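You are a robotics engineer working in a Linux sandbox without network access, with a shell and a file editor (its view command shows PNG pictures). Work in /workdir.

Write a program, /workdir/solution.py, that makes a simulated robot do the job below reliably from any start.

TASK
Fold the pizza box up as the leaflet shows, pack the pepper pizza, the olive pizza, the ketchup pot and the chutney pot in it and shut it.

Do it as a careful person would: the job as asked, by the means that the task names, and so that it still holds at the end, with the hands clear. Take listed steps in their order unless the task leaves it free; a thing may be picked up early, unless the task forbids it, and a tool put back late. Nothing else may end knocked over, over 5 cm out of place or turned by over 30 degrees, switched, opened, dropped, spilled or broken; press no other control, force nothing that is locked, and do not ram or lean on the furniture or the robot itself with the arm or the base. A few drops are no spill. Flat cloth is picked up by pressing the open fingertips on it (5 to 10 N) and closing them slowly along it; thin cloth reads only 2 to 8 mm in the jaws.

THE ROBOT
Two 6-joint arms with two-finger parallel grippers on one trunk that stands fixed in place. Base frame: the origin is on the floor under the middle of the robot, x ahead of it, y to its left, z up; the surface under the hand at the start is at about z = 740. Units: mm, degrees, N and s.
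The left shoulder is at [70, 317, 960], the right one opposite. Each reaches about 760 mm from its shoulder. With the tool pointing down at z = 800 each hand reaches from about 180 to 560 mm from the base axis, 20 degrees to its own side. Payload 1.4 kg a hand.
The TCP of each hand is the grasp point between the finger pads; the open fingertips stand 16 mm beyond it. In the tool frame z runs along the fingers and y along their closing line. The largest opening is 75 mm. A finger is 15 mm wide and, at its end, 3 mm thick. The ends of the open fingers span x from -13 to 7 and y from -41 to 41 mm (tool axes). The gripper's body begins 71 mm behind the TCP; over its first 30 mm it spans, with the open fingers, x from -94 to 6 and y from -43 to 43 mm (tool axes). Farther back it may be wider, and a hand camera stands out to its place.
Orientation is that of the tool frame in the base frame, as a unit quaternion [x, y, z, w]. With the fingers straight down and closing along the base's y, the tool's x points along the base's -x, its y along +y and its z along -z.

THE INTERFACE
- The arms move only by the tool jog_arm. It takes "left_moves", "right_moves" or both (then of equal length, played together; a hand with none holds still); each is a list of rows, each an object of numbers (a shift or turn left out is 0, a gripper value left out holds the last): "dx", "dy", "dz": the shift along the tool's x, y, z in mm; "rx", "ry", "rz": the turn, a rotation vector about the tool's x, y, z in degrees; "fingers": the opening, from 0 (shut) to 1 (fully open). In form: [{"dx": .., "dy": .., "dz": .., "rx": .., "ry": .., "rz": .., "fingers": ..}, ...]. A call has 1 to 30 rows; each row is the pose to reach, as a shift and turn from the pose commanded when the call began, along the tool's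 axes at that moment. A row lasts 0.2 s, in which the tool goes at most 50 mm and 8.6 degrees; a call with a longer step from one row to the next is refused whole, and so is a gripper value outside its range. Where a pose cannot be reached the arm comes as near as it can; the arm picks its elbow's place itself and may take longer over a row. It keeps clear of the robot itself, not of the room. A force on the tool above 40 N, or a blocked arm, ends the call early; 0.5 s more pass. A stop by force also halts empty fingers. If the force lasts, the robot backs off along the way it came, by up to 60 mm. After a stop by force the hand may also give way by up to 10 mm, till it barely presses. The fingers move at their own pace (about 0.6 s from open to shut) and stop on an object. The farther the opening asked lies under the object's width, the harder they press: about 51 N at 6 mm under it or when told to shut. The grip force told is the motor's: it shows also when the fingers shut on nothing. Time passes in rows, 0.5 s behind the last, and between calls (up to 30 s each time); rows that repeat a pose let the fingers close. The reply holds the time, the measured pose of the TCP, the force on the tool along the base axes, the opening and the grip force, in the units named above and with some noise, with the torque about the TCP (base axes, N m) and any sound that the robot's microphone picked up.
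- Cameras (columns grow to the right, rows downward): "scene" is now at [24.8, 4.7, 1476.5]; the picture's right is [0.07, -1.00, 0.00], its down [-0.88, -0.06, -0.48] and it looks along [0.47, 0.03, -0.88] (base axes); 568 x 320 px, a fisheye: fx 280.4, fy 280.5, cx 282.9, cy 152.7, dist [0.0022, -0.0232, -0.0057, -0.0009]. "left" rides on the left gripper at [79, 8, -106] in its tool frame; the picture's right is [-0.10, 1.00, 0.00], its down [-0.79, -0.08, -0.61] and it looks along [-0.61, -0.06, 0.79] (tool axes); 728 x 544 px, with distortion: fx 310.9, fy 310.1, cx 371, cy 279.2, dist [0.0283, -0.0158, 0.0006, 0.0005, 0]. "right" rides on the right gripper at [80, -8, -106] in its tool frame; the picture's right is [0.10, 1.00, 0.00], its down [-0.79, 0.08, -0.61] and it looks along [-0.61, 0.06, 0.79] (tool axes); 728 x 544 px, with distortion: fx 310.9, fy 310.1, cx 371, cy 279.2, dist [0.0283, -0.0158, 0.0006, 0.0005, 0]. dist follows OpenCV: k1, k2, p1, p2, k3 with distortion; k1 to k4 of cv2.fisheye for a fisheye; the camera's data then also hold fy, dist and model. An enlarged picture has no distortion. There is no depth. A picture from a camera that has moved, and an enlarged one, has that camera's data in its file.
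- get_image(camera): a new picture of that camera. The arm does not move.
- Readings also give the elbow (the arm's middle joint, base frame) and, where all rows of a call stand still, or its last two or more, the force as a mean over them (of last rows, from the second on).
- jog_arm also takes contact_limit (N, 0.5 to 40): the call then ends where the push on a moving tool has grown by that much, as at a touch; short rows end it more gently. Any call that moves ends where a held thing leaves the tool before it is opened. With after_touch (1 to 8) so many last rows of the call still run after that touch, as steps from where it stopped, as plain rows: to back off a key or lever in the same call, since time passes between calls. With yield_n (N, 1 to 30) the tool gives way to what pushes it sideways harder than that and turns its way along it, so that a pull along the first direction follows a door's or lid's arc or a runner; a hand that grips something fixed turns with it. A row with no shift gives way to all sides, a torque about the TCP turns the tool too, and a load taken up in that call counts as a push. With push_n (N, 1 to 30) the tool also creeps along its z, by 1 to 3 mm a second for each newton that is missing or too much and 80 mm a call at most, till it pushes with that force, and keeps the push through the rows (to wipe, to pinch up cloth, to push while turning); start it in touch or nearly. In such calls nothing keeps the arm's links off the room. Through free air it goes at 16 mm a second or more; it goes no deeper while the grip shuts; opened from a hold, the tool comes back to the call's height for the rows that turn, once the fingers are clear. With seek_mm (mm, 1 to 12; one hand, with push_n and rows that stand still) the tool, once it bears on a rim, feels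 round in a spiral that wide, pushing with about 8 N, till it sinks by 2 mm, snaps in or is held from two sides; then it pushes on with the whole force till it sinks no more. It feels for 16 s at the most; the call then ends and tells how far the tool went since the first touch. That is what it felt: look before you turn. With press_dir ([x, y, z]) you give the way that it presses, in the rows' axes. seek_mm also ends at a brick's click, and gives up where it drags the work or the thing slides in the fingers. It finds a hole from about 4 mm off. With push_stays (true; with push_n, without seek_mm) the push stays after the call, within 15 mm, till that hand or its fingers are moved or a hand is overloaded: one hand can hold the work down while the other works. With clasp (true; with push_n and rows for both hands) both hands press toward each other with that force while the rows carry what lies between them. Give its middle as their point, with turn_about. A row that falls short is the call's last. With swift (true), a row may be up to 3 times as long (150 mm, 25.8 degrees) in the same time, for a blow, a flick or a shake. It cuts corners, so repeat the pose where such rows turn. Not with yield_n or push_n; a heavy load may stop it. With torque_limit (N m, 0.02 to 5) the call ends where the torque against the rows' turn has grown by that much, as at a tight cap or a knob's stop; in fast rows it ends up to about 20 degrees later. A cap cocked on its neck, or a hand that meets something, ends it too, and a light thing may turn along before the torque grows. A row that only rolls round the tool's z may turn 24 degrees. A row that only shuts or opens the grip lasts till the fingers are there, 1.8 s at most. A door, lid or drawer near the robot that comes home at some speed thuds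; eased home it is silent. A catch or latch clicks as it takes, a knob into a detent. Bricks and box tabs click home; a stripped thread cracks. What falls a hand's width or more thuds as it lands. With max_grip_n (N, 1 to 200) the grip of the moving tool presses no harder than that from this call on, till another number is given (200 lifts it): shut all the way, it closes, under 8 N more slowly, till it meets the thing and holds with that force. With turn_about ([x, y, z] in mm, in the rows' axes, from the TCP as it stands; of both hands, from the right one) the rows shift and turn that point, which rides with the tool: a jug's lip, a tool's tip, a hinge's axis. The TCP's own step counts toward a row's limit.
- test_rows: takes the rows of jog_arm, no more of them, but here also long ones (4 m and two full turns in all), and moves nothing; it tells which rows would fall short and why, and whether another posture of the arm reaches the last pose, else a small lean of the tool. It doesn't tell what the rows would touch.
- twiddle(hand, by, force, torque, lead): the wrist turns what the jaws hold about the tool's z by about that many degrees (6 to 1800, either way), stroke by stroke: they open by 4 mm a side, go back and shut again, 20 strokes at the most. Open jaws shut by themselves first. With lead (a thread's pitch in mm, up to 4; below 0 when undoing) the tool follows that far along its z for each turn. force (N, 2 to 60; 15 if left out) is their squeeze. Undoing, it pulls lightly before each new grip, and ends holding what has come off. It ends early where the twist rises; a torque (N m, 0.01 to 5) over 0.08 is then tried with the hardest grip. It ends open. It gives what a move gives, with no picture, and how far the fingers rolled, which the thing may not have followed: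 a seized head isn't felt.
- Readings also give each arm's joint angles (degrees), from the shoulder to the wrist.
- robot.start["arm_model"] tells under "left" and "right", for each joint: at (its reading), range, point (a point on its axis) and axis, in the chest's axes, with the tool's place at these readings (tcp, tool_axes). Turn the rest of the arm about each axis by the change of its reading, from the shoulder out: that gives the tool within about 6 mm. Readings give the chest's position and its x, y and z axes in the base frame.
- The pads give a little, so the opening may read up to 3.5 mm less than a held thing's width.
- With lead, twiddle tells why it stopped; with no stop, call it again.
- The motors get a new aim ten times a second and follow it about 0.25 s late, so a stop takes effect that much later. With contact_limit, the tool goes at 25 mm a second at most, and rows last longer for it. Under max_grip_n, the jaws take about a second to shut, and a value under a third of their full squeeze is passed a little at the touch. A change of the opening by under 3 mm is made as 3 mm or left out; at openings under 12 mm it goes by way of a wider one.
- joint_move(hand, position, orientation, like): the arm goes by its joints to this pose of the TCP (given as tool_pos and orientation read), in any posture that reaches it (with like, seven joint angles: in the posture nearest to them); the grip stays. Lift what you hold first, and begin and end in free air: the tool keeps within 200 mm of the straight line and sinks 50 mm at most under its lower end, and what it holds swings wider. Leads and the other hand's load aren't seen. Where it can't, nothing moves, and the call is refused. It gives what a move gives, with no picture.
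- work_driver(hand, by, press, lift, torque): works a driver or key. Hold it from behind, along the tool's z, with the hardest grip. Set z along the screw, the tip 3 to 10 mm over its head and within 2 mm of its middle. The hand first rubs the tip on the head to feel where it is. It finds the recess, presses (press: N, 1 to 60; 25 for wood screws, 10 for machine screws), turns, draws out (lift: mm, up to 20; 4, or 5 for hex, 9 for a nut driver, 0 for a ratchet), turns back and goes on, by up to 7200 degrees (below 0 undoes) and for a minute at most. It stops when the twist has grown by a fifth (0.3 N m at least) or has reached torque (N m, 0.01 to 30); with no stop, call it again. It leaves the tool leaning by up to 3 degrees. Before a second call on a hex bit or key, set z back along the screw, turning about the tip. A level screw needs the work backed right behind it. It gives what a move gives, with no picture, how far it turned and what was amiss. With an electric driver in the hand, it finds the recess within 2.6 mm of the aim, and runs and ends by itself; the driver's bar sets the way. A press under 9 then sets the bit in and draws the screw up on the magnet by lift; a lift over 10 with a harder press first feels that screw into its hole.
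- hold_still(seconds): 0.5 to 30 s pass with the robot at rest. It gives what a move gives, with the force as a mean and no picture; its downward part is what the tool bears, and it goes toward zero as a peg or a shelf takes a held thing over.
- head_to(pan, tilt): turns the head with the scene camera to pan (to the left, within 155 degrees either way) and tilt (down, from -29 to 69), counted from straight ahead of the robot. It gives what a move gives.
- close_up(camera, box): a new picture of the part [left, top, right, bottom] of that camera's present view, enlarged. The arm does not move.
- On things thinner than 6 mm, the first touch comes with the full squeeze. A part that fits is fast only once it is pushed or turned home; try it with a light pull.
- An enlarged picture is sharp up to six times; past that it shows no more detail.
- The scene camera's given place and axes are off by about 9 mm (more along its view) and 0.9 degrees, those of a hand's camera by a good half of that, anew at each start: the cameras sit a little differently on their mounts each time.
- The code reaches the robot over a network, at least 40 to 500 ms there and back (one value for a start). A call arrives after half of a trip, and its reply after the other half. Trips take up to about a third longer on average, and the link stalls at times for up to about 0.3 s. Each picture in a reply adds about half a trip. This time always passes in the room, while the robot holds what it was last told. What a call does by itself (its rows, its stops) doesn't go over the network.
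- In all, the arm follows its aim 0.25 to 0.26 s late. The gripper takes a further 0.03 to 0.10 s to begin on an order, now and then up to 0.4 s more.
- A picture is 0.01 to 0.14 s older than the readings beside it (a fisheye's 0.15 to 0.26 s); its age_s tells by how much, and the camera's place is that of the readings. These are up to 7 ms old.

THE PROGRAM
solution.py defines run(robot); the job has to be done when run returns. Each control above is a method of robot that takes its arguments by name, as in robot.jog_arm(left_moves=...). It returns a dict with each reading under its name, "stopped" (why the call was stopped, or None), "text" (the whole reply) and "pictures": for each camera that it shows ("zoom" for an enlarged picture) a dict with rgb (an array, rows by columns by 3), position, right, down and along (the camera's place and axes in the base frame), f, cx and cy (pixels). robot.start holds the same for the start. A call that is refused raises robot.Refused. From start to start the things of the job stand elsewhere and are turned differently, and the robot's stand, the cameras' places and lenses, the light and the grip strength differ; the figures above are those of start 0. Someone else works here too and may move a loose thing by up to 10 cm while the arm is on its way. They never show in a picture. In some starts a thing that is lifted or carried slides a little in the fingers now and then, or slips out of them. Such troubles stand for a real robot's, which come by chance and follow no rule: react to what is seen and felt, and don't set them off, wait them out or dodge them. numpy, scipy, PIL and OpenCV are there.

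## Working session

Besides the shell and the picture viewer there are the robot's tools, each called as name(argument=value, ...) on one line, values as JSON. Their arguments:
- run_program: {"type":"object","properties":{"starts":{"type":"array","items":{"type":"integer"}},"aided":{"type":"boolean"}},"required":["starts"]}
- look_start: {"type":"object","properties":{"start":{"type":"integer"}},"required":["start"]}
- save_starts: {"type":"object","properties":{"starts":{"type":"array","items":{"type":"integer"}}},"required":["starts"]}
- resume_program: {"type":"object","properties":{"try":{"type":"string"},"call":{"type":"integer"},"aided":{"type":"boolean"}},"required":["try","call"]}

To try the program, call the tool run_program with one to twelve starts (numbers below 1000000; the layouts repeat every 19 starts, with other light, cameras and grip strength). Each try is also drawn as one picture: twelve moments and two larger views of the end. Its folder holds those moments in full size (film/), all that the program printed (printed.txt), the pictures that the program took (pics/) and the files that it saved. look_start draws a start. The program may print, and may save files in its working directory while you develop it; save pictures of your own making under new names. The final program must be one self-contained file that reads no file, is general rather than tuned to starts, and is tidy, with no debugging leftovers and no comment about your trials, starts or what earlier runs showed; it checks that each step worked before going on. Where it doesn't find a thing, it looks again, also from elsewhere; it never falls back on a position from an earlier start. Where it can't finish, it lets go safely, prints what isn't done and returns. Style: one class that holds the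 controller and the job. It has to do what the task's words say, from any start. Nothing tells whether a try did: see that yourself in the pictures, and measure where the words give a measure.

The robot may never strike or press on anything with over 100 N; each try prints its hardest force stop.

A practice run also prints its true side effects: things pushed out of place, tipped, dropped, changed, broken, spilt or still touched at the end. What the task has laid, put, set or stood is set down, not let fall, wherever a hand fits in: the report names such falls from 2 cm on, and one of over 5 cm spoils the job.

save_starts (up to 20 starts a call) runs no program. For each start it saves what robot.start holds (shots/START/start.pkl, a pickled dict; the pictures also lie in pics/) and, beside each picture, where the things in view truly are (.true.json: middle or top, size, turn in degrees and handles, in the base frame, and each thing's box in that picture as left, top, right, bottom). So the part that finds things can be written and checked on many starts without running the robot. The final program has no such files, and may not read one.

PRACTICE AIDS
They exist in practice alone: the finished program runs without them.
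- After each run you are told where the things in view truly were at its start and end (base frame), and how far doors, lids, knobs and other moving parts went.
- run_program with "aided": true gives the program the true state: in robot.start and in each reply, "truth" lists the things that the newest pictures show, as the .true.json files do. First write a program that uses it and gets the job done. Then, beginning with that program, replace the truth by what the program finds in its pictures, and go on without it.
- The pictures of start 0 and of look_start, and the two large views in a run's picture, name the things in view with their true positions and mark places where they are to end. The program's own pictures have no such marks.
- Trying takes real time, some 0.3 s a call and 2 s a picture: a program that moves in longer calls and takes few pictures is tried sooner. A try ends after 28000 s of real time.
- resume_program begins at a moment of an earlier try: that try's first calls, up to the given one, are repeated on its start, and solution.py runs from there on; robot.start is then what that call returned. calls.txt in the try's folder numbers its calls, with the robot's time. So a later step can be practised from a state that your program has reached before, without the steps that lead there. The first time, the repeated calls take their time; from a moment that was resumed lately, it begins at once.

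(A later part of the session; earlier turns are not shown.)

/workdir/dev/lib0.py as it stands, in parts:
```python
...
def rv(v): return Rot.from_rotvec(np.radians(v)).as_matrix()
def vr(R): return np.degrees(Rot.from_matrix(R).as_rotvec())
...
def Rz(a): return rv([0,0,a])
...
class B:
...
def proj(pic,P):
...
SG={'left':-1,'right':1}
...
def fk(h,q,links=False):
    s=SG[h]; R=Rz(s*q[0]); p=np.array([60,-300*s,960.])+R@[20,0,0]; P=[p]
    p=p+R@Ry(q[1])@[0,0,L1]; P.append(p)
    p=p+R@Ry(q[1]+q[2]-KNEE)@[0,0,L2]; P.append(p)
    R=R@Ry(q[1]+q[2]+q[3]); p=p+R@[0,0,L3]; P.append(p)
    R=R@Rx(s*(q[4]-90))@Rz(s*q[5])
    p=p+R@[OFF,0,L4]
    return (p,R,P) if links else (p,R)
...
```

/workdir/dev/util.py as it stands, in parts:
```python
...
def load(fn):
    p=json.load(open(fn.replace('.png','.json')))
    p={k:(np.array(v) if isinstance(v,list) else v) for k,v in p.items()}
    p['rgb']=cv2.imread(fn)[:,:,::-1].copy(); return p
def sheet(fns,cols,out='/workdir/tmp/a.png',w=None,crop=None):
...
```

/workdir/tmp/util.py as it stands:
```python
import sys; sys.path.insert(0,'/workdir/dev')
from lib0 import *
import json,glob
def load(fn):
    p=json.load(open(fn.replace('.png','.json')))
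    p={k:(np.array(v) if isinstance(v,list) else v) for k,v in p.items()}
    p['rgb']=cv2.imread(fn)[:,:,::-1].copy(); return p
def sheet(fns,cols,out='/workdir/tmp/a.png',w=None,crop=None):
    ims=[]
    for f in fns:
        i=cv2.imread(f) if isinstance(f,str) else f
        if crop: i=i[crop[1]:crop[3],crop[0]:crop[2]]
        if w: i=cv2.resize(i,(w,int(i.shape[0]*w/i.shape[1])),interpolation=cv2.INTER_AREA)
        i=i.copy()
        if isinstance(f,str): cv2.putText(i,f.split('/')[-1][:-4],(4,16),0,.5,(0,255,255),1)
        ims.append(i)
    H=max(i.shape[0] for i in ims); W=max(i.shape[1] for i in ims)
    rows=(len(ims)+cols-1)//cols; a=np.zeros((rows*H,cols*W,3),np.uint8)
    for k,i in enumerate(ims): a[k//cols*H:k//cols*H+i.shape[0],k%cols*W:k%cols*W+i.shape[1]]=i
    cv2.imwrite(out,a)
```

View /workdir/tmp/a.png

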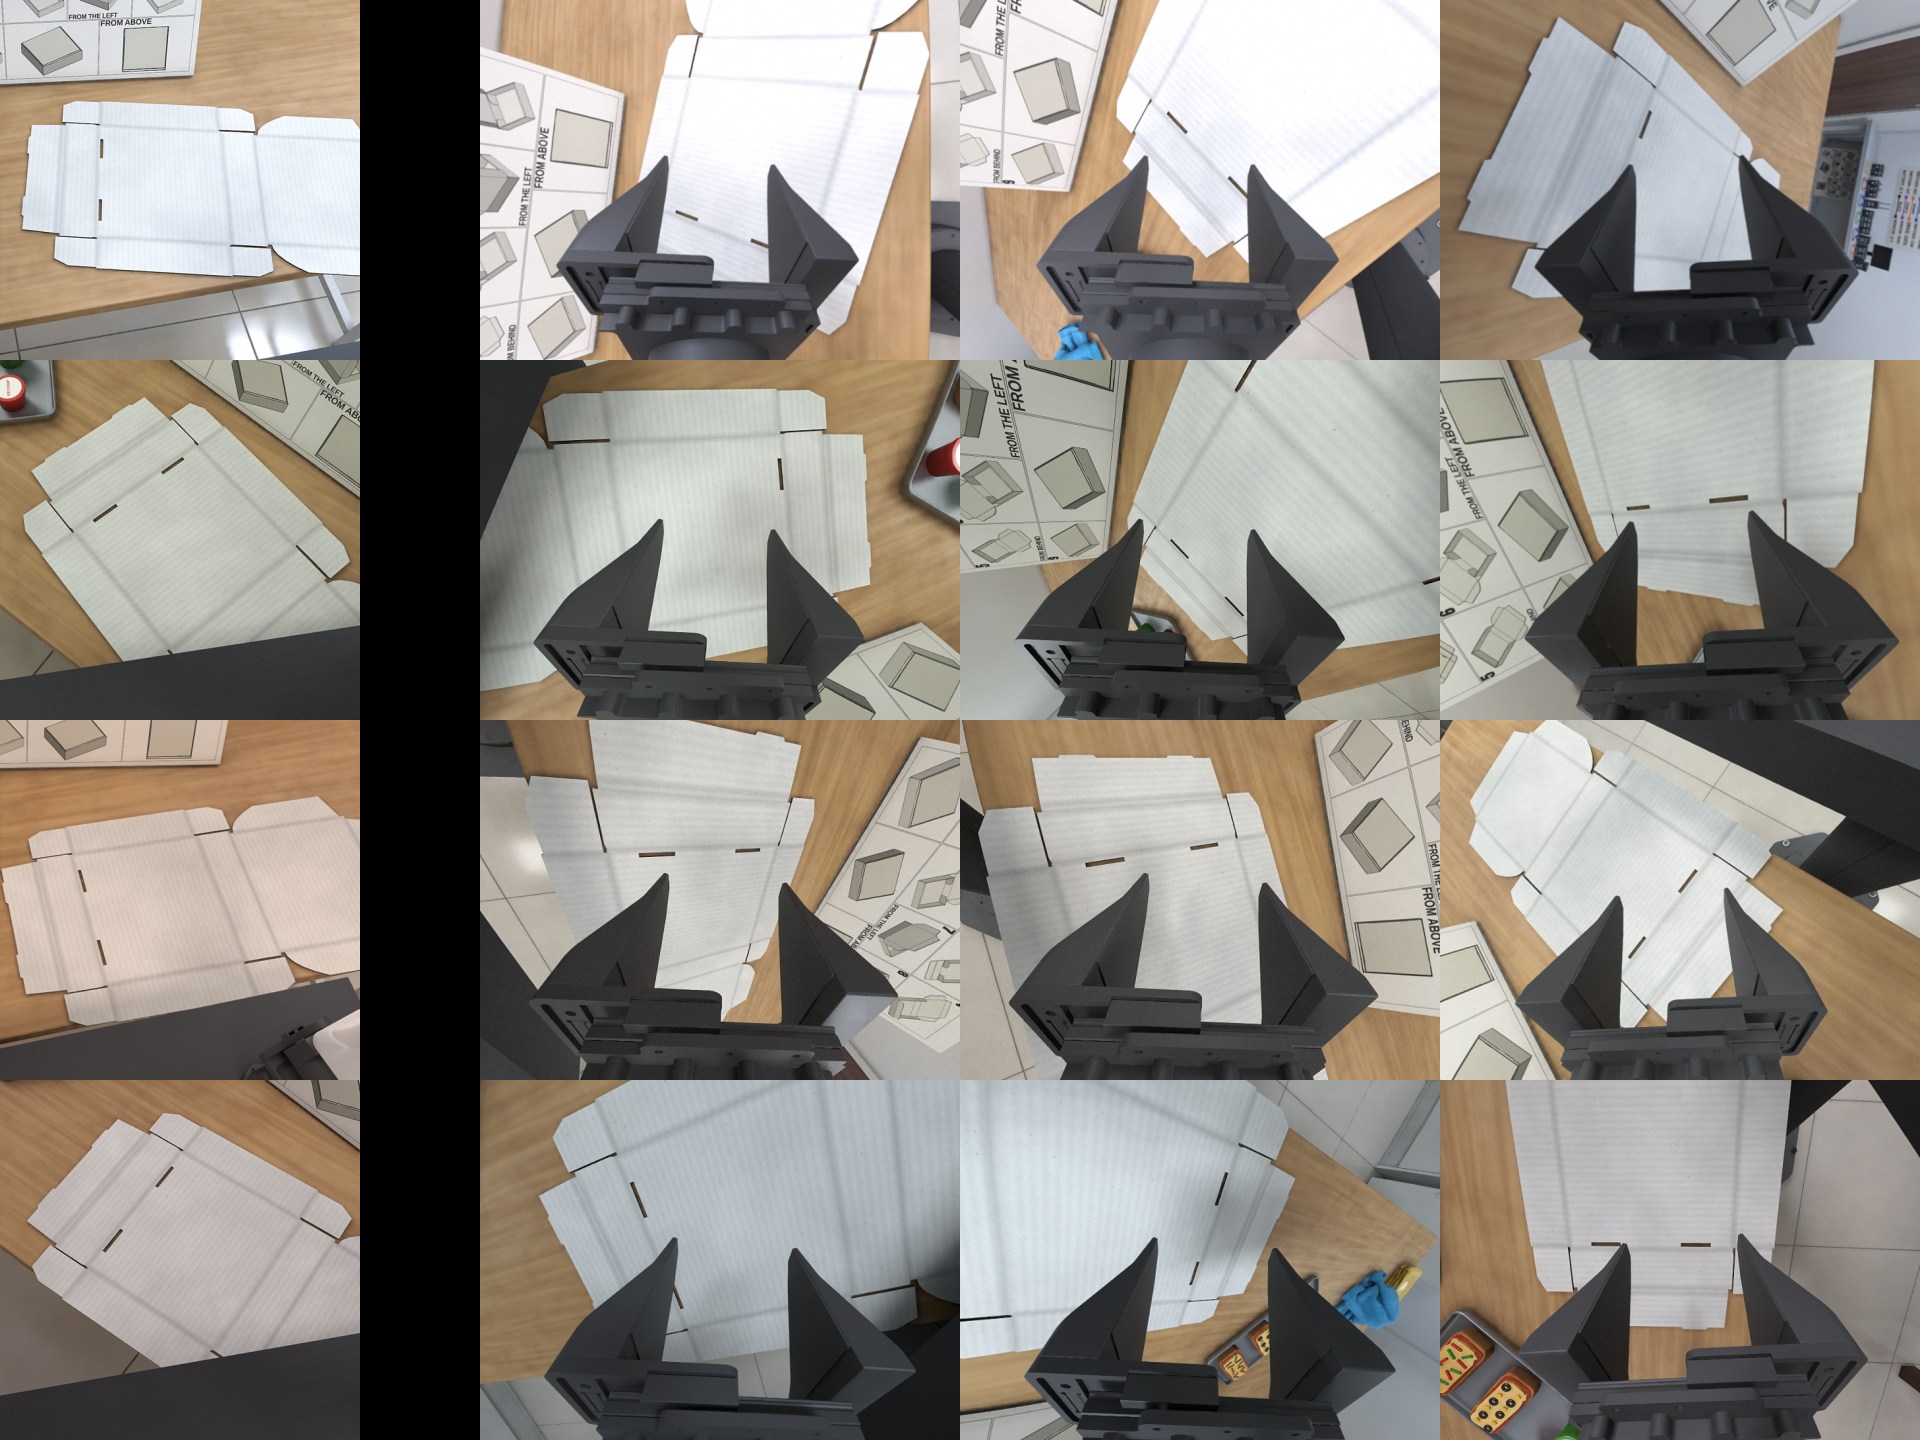

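```bash
cd /workdir && cat > dev/box.py <<'EOF'
TABLE=740.
def mirror(poly): return [(-x,y) for x,y in poly[::-1]]
def whole(half): return half+mirror(half)
# name: parent, point on crease, crease axis (positive = folding in), outline in the flat blank
PANELS={'base':(None,None,None,whole([(101.6,-96.6),(101.6,96.6)]))}
for sgn,tag in ((1,'right'),(-1,'left')):
    def side(p): return p if sgn>0 else mirror(p)
    PANELS[tag+' side']=('base',(sgn*101.6,0),(0,-sgn,0),side([(101.6,-93.1),(151.5,-93.1),(151.5,93.1),(101.6,93.1)]))
    PANELS[tag+' front ear']=(tag+' side',(0,-93.1),(-1,0,0),side([(104.8,-93.1),(104.8,-151.8),(138.3,-151.8),(148.8,-133),(148.8,-93.1)]))
    PANELS[tag+' back ear']=(tag+' side',(0,93.1),(1,0,0),side([(105,93.1),(149.2,93.1),(149.2,130),(139.3,149.5),(105,149.5)]))
PANELS['front wall']=('base',(0,-96.6),(-1,0,0),whole([(102.4,-146.6),(102.4,-96.6)]))
PANELS['wall top']=('front wall',(0,-146.6),(-1,0,0),whole([(98,-153.3),(98,-146.6)]))
PANELS['inner wall']=('wall top',(0,-153.3),(-1,0,0),whole([(37.6,-199.3),(40.7,-202.6),(71.2,-202.6),(73.7,-199.3),(94.9,-199.3),(97.7,-153.3)]))
PANELS['back wall']=('base',(0,96.6),(1,0,0),whole([(101.5,96.6),(101.5,146.7)]))
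PANELS['lid']=('back wall',(0,146.7),(1,0,0),whole([(97.1,146.7),(97.1,329.5)]))
PANELS['lid flap']=('lid',(0,329.5),(1,0,0),whole([(92,329.5),(80.3,371.4)]))
for sgn,tag in ((1,'right'),(-1,'left')):
    p=[(97.1,153),(104.8,154.2),(112.9,159.3),(122,168.8),(131.2,182),(139.3,198.3),(139.3,306),(97.1,322.8)]
    PANELS[tag+' lid wing']=('lid',(sgn*97.1,0),(0,-sgn,0),p if sgn>0 else mirror(p))
SLOT=[(37.2,-92),(74.5,-92),(74.5,-87),(37.2,-87)]
def inside(poly,P):
    a=np.array(poly); b=np.roll(a,-1,0); x,y=P[:,:1],P[:,1:2]
    return ((((a[:,1]>y)!=(b[:,1]>y))&(x<a[:,0]+(y-a[:,1])*(b[:,0]-a[:,0])/(b[:,1]-a[:,1]+1e-12))).sum(1)%2)==1
def rim(step=5.):
    out=[]
    for name,poly,sg in [(n,v[3],1) for n,v in PANELS.items()]+[('base',SLOT,-1),('base',mirror(SLOT),-1)]:
        for a,b in zip(np.array(poly),np.roll(poly,-1,0)):
            L=np.linalg.norm(b-a); t=(b-a)/L; n=sg*np.array([t[1],-t[0]]); k=max(1,int(L/step))
            for i in range(k):
                p=a+(b-a)*(i+.5)/k
                if sg>0 and any(inside(v[3],(p+.7*n)[None])[0] for m,v in PANELS.items() if m!=name): continue
                out.append((name,p,t,n))
    return out
EOF
cat > tmp/pnp.py <<'EOF'
from util import *
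exec(open('/workdir/dev/box.py').read())
from scipy.ndimage import map_coordinates
RIM=rim(); P0=np.array([np.r_[r[1],3] for r in RIM]); N0=np.array([np.r_[r[3],0] for r in RIM]); T0=np.array([np.r_[r[2],0] for r in RIM])
def moved(p,x):
    R=rv(x[3:]); q=dict(p); q['position']=p['position']+x[:3]
    for k in('right','down','along'): q[k]=R@p[k]
    return q
def pnp(p,c,yaw,x=None,hand=True):
    M=Rz(yaw); P=c+P0@M.T; N=N0@M.T; T=T0@M.T; x=np.zeros(6) if x is None else x
    rgb=p['rgb'].astype(np.float32); B=cv2.GaussianBlur(rgb[...,2],(0,0),.7); H,W=B.shape
    dark=cv2.morphologyEx((rgb.max(2)<.45*np.percentile(B,85)).astype(np.uint8),cv2.MORPH_OPEN,np.ones((9,9),np.uint8)); dark=cv2.dilate(dark,np.ones((9,9),np.uint8))
    for it,rng in enumerate((40,30,20,12,8,5,3,3)):
        q=moved(p,x); u=proj(q,P); t=proj(q,P+T)-u; t/=np.linalg.norm(t,axis=1)[:,None]; n=np.stack([t[:,1],-t[:,0]],1); n*=np.sign(((proj(q,P+N)-u)*n).sum(1))[:,None]
        ok=((P-q['position'])@q['along']>30)&(u>5).all(1)&(u<[W-5,H-5]).all(1)
        s=np.arange(-rng-1,rng+1.1,.5); prof=0
        for o in(-2,0,2):
            g=u[:,None]+n[:,None]*s[:,None]+o*t[:,None]; prof=prof+map_coordinates(B,[g[...,1],g[...,0]],order=1,mode='nearest')/3
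        d=(prof[:,:-4]-prof[:,4:])*(map_coordinates(dark,[g[...,1],g[...,0]],order=0,mode='constant',cval=1)[:,2:-2]==0); s=s[2:-2]
        k=np.argmax(np.minimum(d,60)*np.exp(-(s/rng)**2/2)+d*.05,1); i=np.arange(len(k)); ok&=d[i,k]>15
        w=np.maximum(d-d[i,k][:,None]*.5,0)*(abs(s-s[k][:,None])<2.1); off=(w*s).sum(1)/(w.sum(1)+1e-9)
        tgt=((u+n*off[:,None])*n).sum(1)
        for _ in range(6):
            f=lambda x:((proj(moved(p,x),P)*n).sum(1)-tgt)[ok]
            r=f(x); J=np.stack([(f(x+e*.01)-r)/.01 for e in np.eye(6)],1); w=1/(1+(r/max(rng/5,.7))**2)**2
            pr=np.diag(1/np.array([15,15,15,3,3,3.])**2)*max(rng/3,1)**2*5; x=x-np.linalg.solve(J.T@(w[:,None]*J)+pr,J.T@(w*r)+pr@x)
    res=np.full(len(P),np.nan); res[ok]=r/np.abs(((proj(q,P+N)-u)*n).sum(1))[ok]
    return x,res,u,np.linalg.inv(J.T@(w[:,None]*J)+pr)
if __name__=='__main__':
    ims=[];RES=[];ALL=[]
    for st in (2,3,6,8):
        out=pickle.load(open(f'/workdir/runs/014_start{st}/out.pkl','rb'))
        fs=[x for x in sorted(glob.glob(f'/workdir/runs/014_start{st}/pics/*.png')) if '000_' not in x]
        b=out[-1][3]['pizza box']; c=np.array([*b['centre'][:2],740.])
        for tag,meta,rd,T in out:
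            f=[x for x in fs if tag in x and np.allclose(load(x)['position'],meta['position'],atol=.1) and np.allclose(load(x)['along'],meta['along'],atol=1e-3)][0]
            p=load(f); x,res,u,C=pnp(p,c,b['yaw']); good=np.abs(res)<1.5
            if tag in SG:
                pm,Rm=np.array(rd[tag+'_tool_pos']),Rot.from_quat(rd[tag+'_orientation']).as_matrix(); tip=pm+Rm@[0,0,16]
                e=p['position']+x[:3]+rv(x[3:])@(tip-p['position'])-tip; q=np.delete(rd[tag+'_joint angles'],2)
                print(st,tag[0],good.sum(),'cam',x.round(1),'tip',e.round(1),'rot tool',(Rm.T@x[3:]).round(1),'q',q.round(0)); RES.append(res); ALL.append((st,tag,q,pm,Rm,p['position'],x,C,good.sum()))
                a=p['rgb'][:,:,::-1].copy()
                for v,g in zip(u,good): cv2.circle(a,tuple(np.clip(v,-9,999).astype(int).tolist()),2,(0,200,0) if g else (0,0,255),-1)
                ims.append(a)
            elif good.sum()>60 and tag=='zoom' and p['f']<1300: print(st,tag,good.sum(),x.round(1))
    sheet(ims[::3],4,w=400); pickle.dump((ALL,RES),open('pnp.pkl','wb'))
EOF
cd tmp; python pnp.py; python -c "
import json
print({(t['name'],tuple(t['size'])) for s in range(19) for t in json.load(open(f'/workdir/shots/{s}/pics/000_scene.true.json'))['things'] if 'size' in t})"
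```

```text
2 zoom 387 [-13.9  -4.6  -4.6   0.2  -0.1  -0. ]
2 zoom 387 [-13.9  -4.6  -4.6   0.2  -0.1  -0. ]
2 zoom 387 [-13.9  -4.6  -4.6   0.2  -0.1  -0. ]
2 r 205 cam [-9.5  7.2  8.7 -0.8 -1.   0.8] tip [-7.   6.1  9.9] rot tool [ 1.5  0.3 -0.2] q [ 26.  41.  96.  44. 133. -51.]
2 zoom 387 [-13.9  -4.6  -4.6   0.2  -0.1  -0. ]
2 r 214 cam [-5.5  3.9  8.5 -1.9 -1.6  0.4] tip [-1.9  0.6 11.7] rot tool [-1.4 -0.9 -1.9] q [-10.  20. 136.  -8.  66.  96.]
2 r 168 cam [-6.3  2.8 14.  -1.7 -0.5  0.7] tip [-6.  -0.6 12.6] rot tool [ 0.2  1.3 -1.4] q [ 24.  21. 124.   7. 108. -87.]
2 r 224 cam [-1.1 10.6 13.  -1.6 -0.7  1. ] tip [ 1.1  6.1 13.1] rot tool [ 0.3  2.  -0.4] q [  13.   36.   96.   56.  126. -104.]
2 r 230 cam [-7.5  4.3  5.5 -1.7 -2.4  0.4] tip [-2.4  1.6 10.4] rot tool [-2.  -1.4 -1.7] q [  9.  27. 113.  10.  82.  95.]
2 l 228 cam [-9.7 -8.9  9.6  0.1 -2.5 -2.6] tip [-9.6 -9.   9.7] rot tool [-2.  -0.2  3. ] q [  52.   56.   70.    8.   99. -100.]
2 zoom 387 [-13.9  -4.6  -4.6   0.2  -0.1  -0. ]
2 l 333 cam [-8.7 -8.9 12.  -0.4 -3.1 -2.7] tip [-7.8 -8.2 11. ] rot tool [-1.9  0.2  3.7] q [  48.   57.   62.   17.   82. -108.]
2 l 300 cam [-14.9  -7.4  12.4   0.2  -3.2  -2.4] tip [-13.1  -7.4  12.5] rot tool [-2.2  0.5  3.3] q [  56.   47.   98.  -19.  100. -110.]
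2 l 316 cam [-7.1 -9.6 11.2 -0.6 -2.9 -3. ] tip [-7.3 -9.1 10.7] rot tool [-2.  -0.1  3.7] q [ 51.  53.  65.  26.  86. -93.]
3 zoom 292 [10.7 11.5 -8.5 -0.8  0.2  1.1]
3 zoom 292 [10.7 11.5 -8.5 -0.8  0.2  1.1]
3 zoom 292 [10.7 11.5 -8.5 -0.8  0.2  1.1]
3 r 212 cam [10.3  2.3  5.8 -0.3  1.5 -4.4] tip [ 7.3 -0.1  5.2] rot tool [-1.2 -0.2  4.5] q [ 13.  23. 123.  34.  55.  77.]
3 zoom 292 [10.7 11.5 -8.5 -0.8  0.2  1.1]
3 r 204 cam [ 9.9  2.1  8.4  1.   1.  -4.6] tip [ 5.8 -0.9  6.9] rot tool [-0.8 -0.6  4.7] q [ 30.  14. 128.  12.  78. 106.]
3 r 199 cam [-15.7  -1.6  -9.4   3.   -1.6  -4.3] tip [-9.7 -2.2 -5. ] rot tool [-0.1 -0.7  5.4] q [ 50.  20. 123.  33. 121. -16.]
3 r 212 cam [-10.6 -17.5  -2.6   1.9  -0.1  -4.7] tip [ -7.2 -11.5  -1.4] rot tool [-0.1 -0.3  5.1] q [ 52.  22. 108.  41. 109. -88.]
3 r 201 cam [ 5.5  8.4  2.9 -0.2  0.1 -4.9] tip [4.6 3.9 2.9] rot tool [-1.2 -0.7  4.7] q [ 17.  28. 106.  49.  72.  54.]
3 l 163 cam [-2.5 -5.2 -9.4 -1.5 -3.6 -1.2] tip [ 4.4 -9.6 -4.3] rot tool [ 2.1 -1.8  3. ] q [27. 44. 89. 40. 60. 52.]
3 zoom 292 [10.7 11.5 -8.5 -0.8  0.2  1.1]
3 l 148 cam [-4.3 -1.3 -4.4 -1.1 -2.8 -1. ] tip [ 2.4 -4.6 -2.8] rot tool [1.8 0.7 2.5] q [ 27.  38.  97.  27.  56. 110.]
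3 l 201 cam [-2.5 -4.8 -1.8 -1.9 -1.6 -1.1] tip [  1.6 -10.1  -1.1] rot tool [2.4 1.  0.9] q [ 52.  32.  90.  45.  96. 110.]
3 l 230 cam [ -1.9 -12.7 -10.1  -1.8  -2.8  -1.1] tip [  2.4 -17.7  -4.3] rot tool [ 1.4 -2.9  1.4] q [45. 43. 78. 49. 86. 35.]
3 l 220 cam [-12.6 -12.6 -12.   -2.4  -1.5  -1.3] tip [-10.8 -18.2  -8.9] rot tool [-2.2 -2.1  0.4] q [ 52.  48.  72.  52. 108. -56.]
6 zoom 340 [-5.1 -2.6  0.1  0.  -1.4 -1.7]
6 zoom 340 [-5.1 -2.6  0.1  0.  -1.4 -1.7]
6 zoom 340 [-5.1 -2.6  0.1  0.  -1.4 -1.7]
6 r 254 cam [ 3.6 -8.7 -5.7  0.7 -1.6 -1.8] tip [ 4.2 -9.3 -4.9] rot tool [-1.6 -0.1  1.8] q [ 22. -15. 150.  23.  97. 108.]
6 zoom 340 [-5.1 -2.6  0.1  0.  -1.4 -1.7]
6 r 179 cam [-5.7  3.8 -2.9 -1.  -1.6 -2.2] tip [-0.7  1.3 -3.4] rot tool [-0.1  2.1  2. ] q [ 29.   0. 138.  31. 112. -97.]
6 r 188 cam [ 3.5  0.1 -6.3 -0.   0.4 -1.6] tip [ 2.8 -1.5 -6.7] rot tool [-0.8 -0.6  1.4] q [-26.  11. 148.  10.  44.  82.]
6 r 219 cam [ 5.9 -3.8 -6.  -0.5 -1.  -2.5] tip [ 5.5 -6.6 -4.8] rot tool [-0.7 -0.7  2.5] q [ -2.  26. 105.  58.  91.  49.]
6 r 132 cam [-1.7  7.7 -3.  -0.7 -1.  -2.5] tip [ 2.9  3.6 -2.6] rot tool [0.9 1.5 2.2] q [ 22.   0. 143.  19. 107. -59.]
6 l 168 cam [  9.2  11.  -22.4   1.2   2.7   0.1] tip [  2.8  13.8 -24. ] rot tool [-1.7  1.3 -2.1] q [46. 54. 69. 43. 47. 85.]
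6 zoom 340 [-5.1 -2.6  0.1  0.  -1.4 -1.7]
6 l 213 cam [ 20.9  10.  -14.5   2.8   2.9   1.6] tip [ 16.3  14.2 -14.3] rot tool [ 3.8 -1.  -1.8] q [ 65.  50.  66.  46.  92. -91.]
6 l 317 cam [ 24.6   8.  -15.9   2.6   3.4   0.9] tip [ 17.8  13.3 -16.2] rot tool [ 3.6 -2.3 -1.2] q [  67.   46.   80.   26.   99. -103.]
6 l 25 cam [ 3.6  8.8  2.9  1.5 -0.7 -0.1] tip [ 5.2 12.3  3.4] rot tool [-0.5 -1.5  0.5] q [ 51.  45.  89.  18.  74. 109.]
6 l 259 cam [ 26.5   6.9 -15.8   2.8   3.    0.2] tip [ 20.3  12.9 -18.8] rot tool [ 3.6 -1.9 -0.2] q [ 74.  46.  88.   9. 110. -94.]
8 zoom 291 [-2.2 19.3 -1.3 -0.5  0.7  0.2]
8 zoom 291 [-2.2 19.3 -1.3 -0.5  0.7  0.2]
8 zoom 291 [-2.2 19.3 -1.3 -0.5  0.7  0.2]
8 r 166 cam [ 1.2 14.  -5.8  0.9 -2.1  2.6] tip [ 4.7 16.1 -5.3] rot tool [ 3.  -0.3 -1.6] q [ 59.  45.  82.  60. 110. -50.]
8 zoom 291 [-2.2 19.3 -1.3 -0.5  0.7  0.2]
8 r 211 cam [-7.8 17.6 -1.   0.2 -1.9  1.6] tip [-3.9 18.2 -0.8] rot tool [ 1.6  1.3 -1.4] q [  63.   32.   99.   28.  116. -103.]
8 r 206 cam [ -5.8   4.5 -14.5  -1.3  -3.5   1.1] tip [ 0.7  3.7 -9.8] rot tool [-0.3 -2.7 -2.7] q [ 35.  26. 110.  24.  70.  69.]
8 r 238 cam [-8.4 16.2 -4.3  0.7 -2.1  2. ] tip [-3.1 18.2 -4.2] rot tool [ 2.3  1.6 -0.9] q [ 73.  26. 112.  43. 124. -86.]
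8 r 145 cam [ 3.9  5.1 -9.3 -0.1 -3.1  2.1] tip [ 8.   7.6 -5.4] rot tool [ 1.8 -2.5 -2.1] q [48. 36. 83. 57. 96.  9.]
8 l 189 cam [ 1.3  5.5 -8.7  1.5  0.5 -2.2] tip [ 0.4  8.7 -8.6] rot tool [-2.1 -0.9  1.4] q [19. 34. 94. 59. 64. 72.]
8 zoom 291 [-2.2 19.3 -1.3 -0.5  0.7  0.2]
8 l 154 cam [ 2.   5.6 -9.2  2.   1.2 -1.9] tip [-0.1  9.8 -8.7] rot tool [-2.5 -1.2  1.1] q [23. 44. 80. 58. 70. 86.]
8 l 154 cam [  2.4   8.4 -14.6   3.9   0.3  -1.7] tip [  3.4  13.9 -11.4] rot tool [-2.2 -2.7  2.5] q [ 48.  30.  99.  37.  95. 107.]
8 l 199 cam [ 5.5 -6.4 -5.7  4.4 -0.9 -1.4] tip [  6.    3.5 -10.2] rot tool [2.2 1.7 3.8] q [ 64.  11. 133.   7. 115. -90.]
8 l 164 cam [ 4.9 -3.6 -6.6  3.1  0.4 -2. ] tip [ 4.3  5.2 -5.7] rot tool [2.  1.3 2.9] q [ 55.  32. 102.  49. 113. -97.]
{('olive pizza', (114.0, 52.0, 22.0)), ('pizza box inside', (176.0, 156.0)), ('chutney pot', (46.0, 46.0, 32.0)), ('ketchup pot', (46.0, 46.0, 32.0)), ('box leaflet', (420.0, 193.0, 265.0)), ('pizza box', (203.0, 193.0, 3.0)), ('pepper pizza', (114.0, 52.0, 22.0)), ('serving tray', (150.0, 300.0, 14.0))}
```

View /workdir/tmp/a.png

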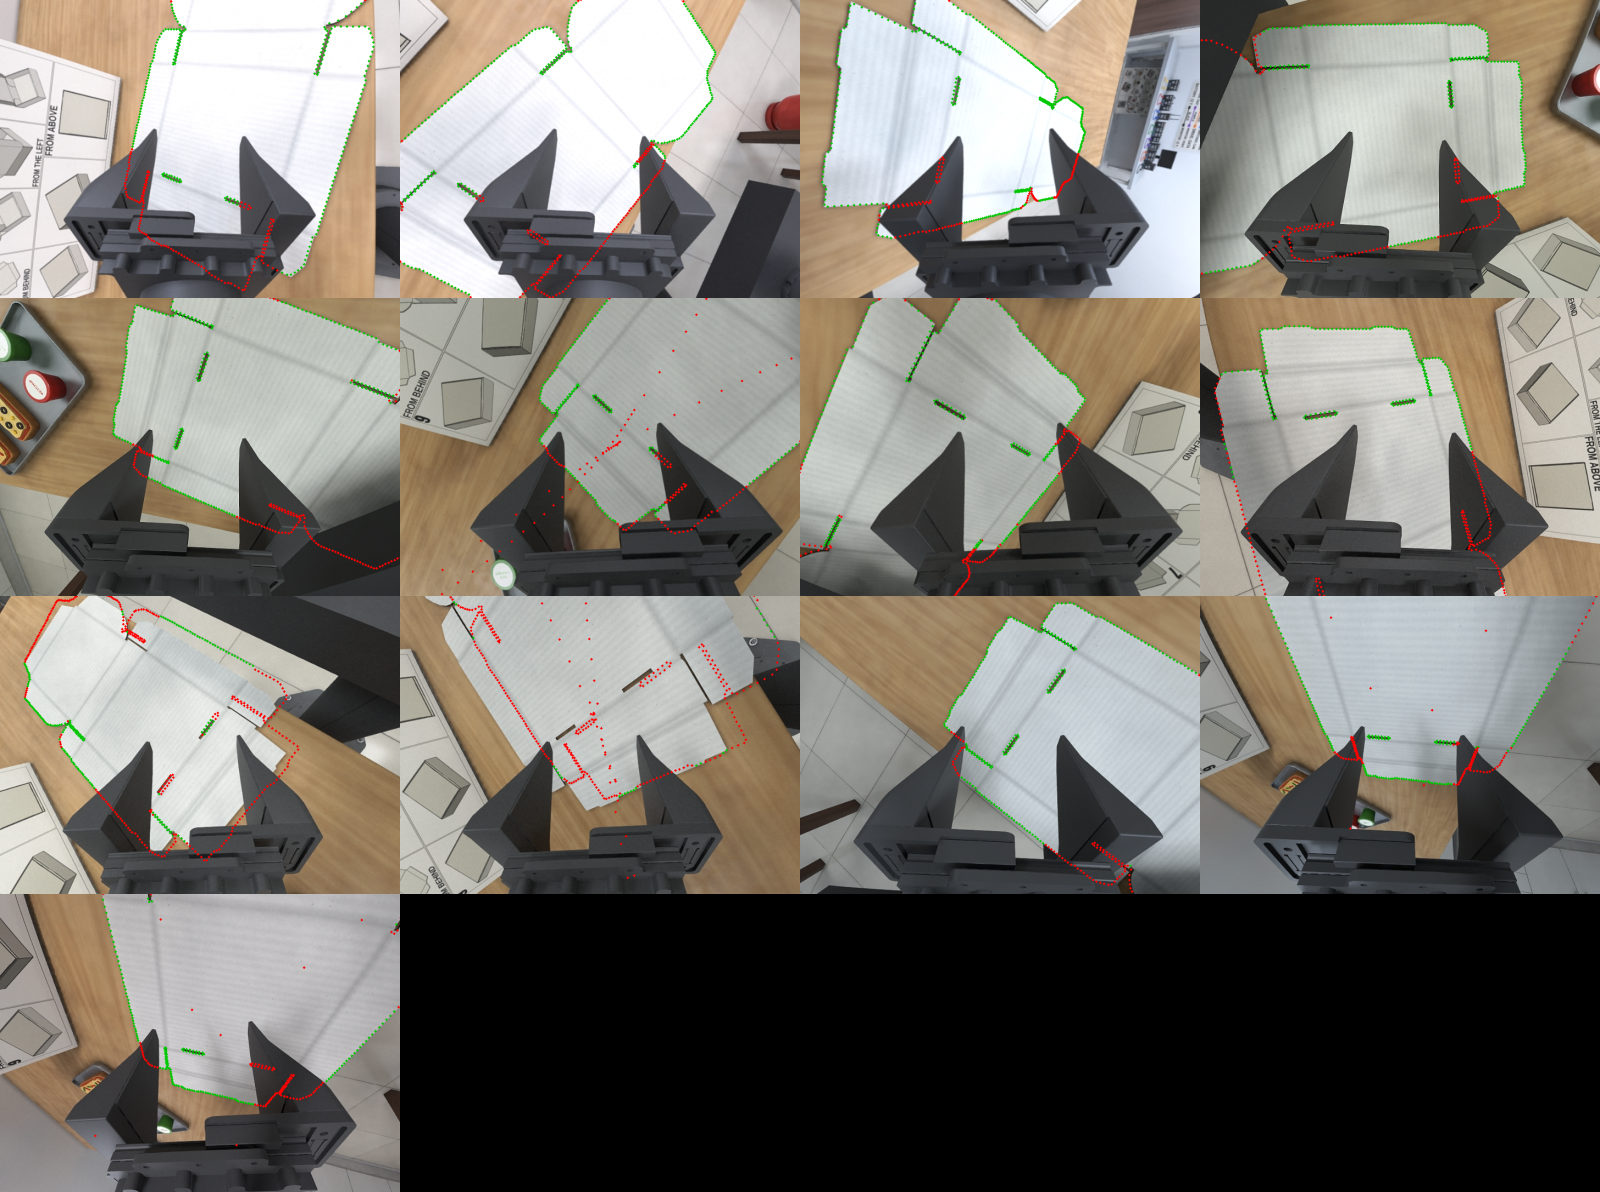

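```bash
cd /workdir/tmp && cat > cal.py <<'EOF'
from util import *
from scipy.optimize import least_squares
ALL,RES=pickle.load(open('pnp.pkl','rb'))
def grav(h,q):
    def U(q):
        p,R,L=fk(h,q,True); return 9.81e-3*(1.3*(L[0][2]+L[1][2])/2+1.0*(L[1][2]+L[2][2])/2+.5*L[2][2]+.45*L[3][2]+.9*(p+R@[-44,0,-100])[2])
    return np.array([(U(q+e*.01)-U(q))/np.radians(.01) for e in np.eye(6)])
groups={}
for a in ALL:
    if a[8]>140 and not(a[0]==6 and a[1]=='left' and a[8]<200): groups.setdefault(a[:2],[]).append(a)
def res(v,g,comp,raw=False):
    out=[]
    for st,h,q,pm,Rm,cp,x,C,n in g:
        p0,R0=fk(h,q); p,R=fk(h,q+v[:6]+comp(h,q)); D=R@R0.T
        c=p+D@(cp-p0)+R@v[6:9]; w=vr(R@rv(v[9:12])@R0.T); e=np.r_[c-cp-x[:3],w-x[3:]]
        out.append(e if raw else np.linalg.solve(np.linalg.cholesky(C*4+np.diag([.7]*3+[.15]*3)**2),e))
    return np.array(out) if raw else np.r_[np.concatenate(out),v/np.array([1.5]*3+[3]*3+[4]*3+[.5]*3)]
def fitall(comp,show=False):
    tot=[]
    for k,g in groups.items():
        s=least_squares(res,np.zeros(12),args=(g,comp)); tot.append(s.fun)
        if show: print(k,s.x.round(1),'rms',np.sqrt((res(s.x,g,comp,True)**2).mean(0)).round(2))
    return np.concatenate(tot)
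print((fitall(lambda h,q:0,True)**2).sum())
G={}
def gq(h,q):
    k=(h,tuple(q))
    if k not in G: G[k]=grav(h,q)
    return G[k]
mk=lambda c:(lambda h,q:-np.r_[0,c[:5]]*gq(h,q)-np.r_[0,0,0,c[5:]]*np.tanh(gq(h,q)/.1))
s=least_squares(lambda c:np.r_[fitall(mk(c)),c/np.array([.2,.2,2,2,2,1,1,1])],np.zeros(8),diff_step=None,x_scale=.1,max_nfev=6,jac=lambda c:np.stack([(np.r_[fitall(mk(c+e*.02)),(c+e*.02)/np.array([.2,.2,2,2,2,1,1,1])]-np.r_[fitall(mk(c)),c/np.array([.2,.2,2,2,2,1,1,1])])/.02 for e in np.eye(8)],1))
print(s.x,(fitall(mk(s.x),True)**2).sum())
EOF
time python cal.py
```

```text
(2, 'right') [ 0.7 -0.7  1.2 -1.8  1.6 -0.7  2.7  2.  -9.8 -0.7  0.  -0.1] rms [1.75 0.99 1.47 0.26 0.29 0.16]
(2, 'left') [ 1.  -0.2  0.7 -2.2  0.3 -2.7 -1.6 -0.1 -7.2 -0.3  0.2  0.1] rms [1.22 0.74 1.07 0.08 0.23 0.04]
(3, 'right') [-0.6 -0.9  1.7 -1.5 -0.3  4.5  2.9  5.6 -2.1 -0.2 -0.5 -0.1] rms [0.81 1.65 0.62 0.34 0.14 0.08]
(3, 'left') [ 1.2 -0.1  2.8 -5.5 -0.   0.1 -4.2 -5.4 -3.5 -0.  -0.4  0.2] rms [0.89 0.86 0.75 0.25 0.4  0.16]
(6, 'right') [ 0.  -0.8  0.5 -0.4  1.   2.  -7.2 -1.3  4.5 -0.6  0.6  0.1] rms [0.97 1.56 1.42 0.29 0.13 0.28]
(6, 'left') [-2.3  2.3 -1.3  2.7 -2.3 -0.4  7.5  5.2 -1.7 -0.1 -0.1 -0.1] rms [1.55 1.5  2.12 0.34 0.43 0.3 ]
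(8, 'right') [ 1.6  0.6  0.3 -2.5  2.  -0.8 -2.4 -4.9  2.2  0.  -0.6  0.1] rms [1.14 1.22 0.75 0.22 0.24 0.11]
(8, 'left') [-0.7  1.4 -1.7  2.7  1.2 -2.9 -2.2 -0.4  5.4 -0.2 -0.3  0.1] rms [1.88 1.01 1.92 0.21 0.52 0.19]
304.7482110946064
(2, 'right') [ 0.7 -0.5  0.4 -1.8  1.5 -0.7  2.6  2.1 -9.6 -0.7  0.  -0.1] rms [1.72 0.99 1.6  0.26 0.27 0.14]
(2, 'left') [ 0.8 -0.2  0.1 -2.4  0.2 -2.9 -3.5  1.1 -6.  -0.2 -0.   0. ] rms [1.18 0.65 0.82 0.14 0.19 0.05]
(3, 'right') [-0.5 -0.6  0.8 -1.6 -0.3  4.6  3.   5.2 -2.3 -0.1 -0.4 -0.1] rms [0.59 1.61 0.56 0.31 0.11 0.06]
(3, 'left') [ 1.3  0.1  1.8 -5.8  0.   0.1 -4.4 -5.3 -3.6 -0.  -0.4  0.2] rms [0.86 0.85 0.74 0.24 0.37 0.15]
(6, 'right') [ 0.2 -0.7 -0.4 -0.5  1.2  2.1 -7.1 -1.5  4.5 -0.5  0.7  0.1] rms [0.58 1.4  0.86 0.23 0.13 0.28]
(6, 'left') [-2.5  2.6 -2.   2.3 -2.3 -0.7  6.2  6.  -2.2 -0.  -0.1 -0.2] rms [1.67 1.49 2.22 0.28 0.46 0.3 ]
(8, 'right') [ 1.6  0.6 -0.6 -2.5  2.  -0.9 -2.9 -4.9  3.4 -0.1 -0.5  0.1] rms [1.24 1.48 0.7  0.24 0.25 0.12]
(8, 'left') [-0.7  1.5 -2.7  2.9  1.3 -2.8 -2.8 -0.7  6.4 -0.2 -0.2  0.1] rms [1.7  0.92 1.56 0.15 0.45 0.19]
[-0.03  0.18 -0.45 -0.62  0.    0.34  0.18  0.  ] 259.69061829557444
real	0m58.578s
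user	0m58.710s
sys	0m0.028s
```

```bash
cd /workdir
cd tmp && cat > tips.py <<'EOF'
from util import *
from scipy.ndimage import map_coordinates
def apex(g,u):
    x0,y0=int(u[0])-28,int(u[1])-28; w=cv2.resize(g[y0:y0+70,x0:x0+56],None,fx=4,fy=4,interpolation=cv2.INTER_CUBIC)
    lo=np.percentile(w[-60:],15); hi=np.percentile(w,70); m=(w<(lo+hi)/2).astype(np.uint8)
    m=cv2.morphologyEx(m,cv2.MORPH_OPEN,np.ones((9,9),np.uint8)); n,l=cv2.connectedComponents(m)
    k=np.bincount(l[-8:][m[-8:]>0].ravel(),minlength=2).argmax(); ys,xs=np.nonzero(l==k)
    top=ys.min(); return np.array([x0+(xs[ys<top+10].mean()+.5)/4-.5,y0+top/4-.5]),hi/lo
def rays(p,u):
    K=np.array([[p['f'],0,p['cx']],[0,p['fy'],p['cy']],[0,0,1]]); x=cv2.undistortPoints(np.array(u,float)[:,None],K,np.array(p['dist']))[:,0]
    return np.c_[x,np.ones(len(x))]
if __name__=='__main__':
  ims=[]
  for h in SG:
    A=[]
    for st in range(19):
        s=pickle.load(open(f'/workdir/shots/{st}/start.pkl','rb')); p=s['pictures'][h]; tp=np.array(s[h+'_tool_pos']); R=Rot.from_quat(s[h+'_orientation']).as_matrix()
        u0=proj(p,[tp+R@[5,y,16] for y in(-39,39)]); g=p['rgb'].astype(np.float32).mean(2)
        r=[apex(g,u) for u in u0]; u=np.array([a[0] for a in r])
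        d=rays(p,u)@np.array([p['right'],p['down'],p['along']])@R; c=R.T@(np.array(p['position'])-tp)
        t=np.linalg.lstsq(np.stack([d[1],-d[0]],1),[0,78,0],rcond=None)[0]; mid=c+(d[1]*t[0]+d[0]*t[1])/2
        if min(r[0][1],r[1][1])>1.7: A.append(np.r_[mid,c,p['f'],s[h+'_grip_width']])
        if st<4:
            a=p['rgb'][:,:,::-1].copy()
            for v in u: cv2.circle(a,tuple(v.round().astype(int).tolist()),1,(0,0,255),-1)
            ims.append(cv2.resize(a[200:300,240:500],None,fx=2,fy=2))
    A=np.array(A); print(h,len(A),'median',np.median(A,0),'mean',A.mean(0),'sd',A.std(0)); print(A[:,:3].round(0).tolist())
  sheet(ims,2)
  print({k:v for k,v in s.items() if k.startswith('left')})
EOF
python tips.py
```

```text
left 19 median [  10.33   -2.7    12.63   79.48    7.83 -106.18  310.9    75.  ] mean [   7.68   -2.21   16.27   79.49    7.77 -106.15  310.9    75.03] sd [6.88 4.6  8.96 0.18 0.2  0.13 0.   0.08]
[[12.0, 3.0, 8.0], [1.0, 4.0, 22.0], [20.0, -3.0, 1.0], [13.0, 5.0, 10.0], [1.0, -9.0, 31.0], [9.0, -4.0, 22.0], [-1.0, -10.0, 14.0], [11.0, -3.0, 10.0], [10.0, -1.0, 12.0], [13.0, -1.0, 10.0], [10.0, -11.0, 27.0], [11.0, 0.0, 12.0], [-9.0, -7.0, 38.0], [4.0, 4.0, 16.0], [11.0, -2.0, 13.0], [13.0, 3.0, 11.0], [-2.0, -3.0, 26.0], [6.0, -3.0, 12.0], [12.0, -4.0, 14.0]]
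right 19 median [   6.9    -0.17   14.73   79.45   -8.22 -105.    310.9    75.  ] mean [   8.91    0.24   14.27   79.53   -8.   -104.99  310.9    75.03] sd [5.71 2.7  8.46 0.66 0.9  0.3  0.   0.08]
[[12.0, 5.0, 8.0], [6.0, 2.0, 24.0], [4.0, -3.0, 24.0], [4.0, -4.0, 15.0], [7.0, 1.0, 11.0], [7.0, 4.0, 10.0], [12.0, 1.0, 11.0], [18.0, 1.0, 8.0], [20.0, -0.0, -5.0], [8.0, -1.0, 18.0], [1.0, -1.0, 21.0], [2.0, -3.0, 23.0], [5.0, -0.0, 17.0], [9.0, -1.0, 28.0], [7.0, 2.0, 19.0], [6.0, -4.0, 24.0], [18.0, 5.0, 6.0], [19.0, 3.0, 3.0], [5.0, -0.0, 8.0]]
{'left_tool_pos': [320.4, 531.4, 952.6], 'left_orientation': [-0.005, 1.0, 0.006, 0.001], 'left_contact_force': [0.1, 0.1, 0.4], 'left_wrist_torque': [0.03, -0.02, 0.0], 'left_grip_width': 75.0, 'left_gripper_force': 0.0, 'left_joint angles': [-37.1, 24.3, 0.0, 81.2, 74.0, 90.5, -36.5], 'left_elbow': [163.1, 377.2, 1201.1]}
```

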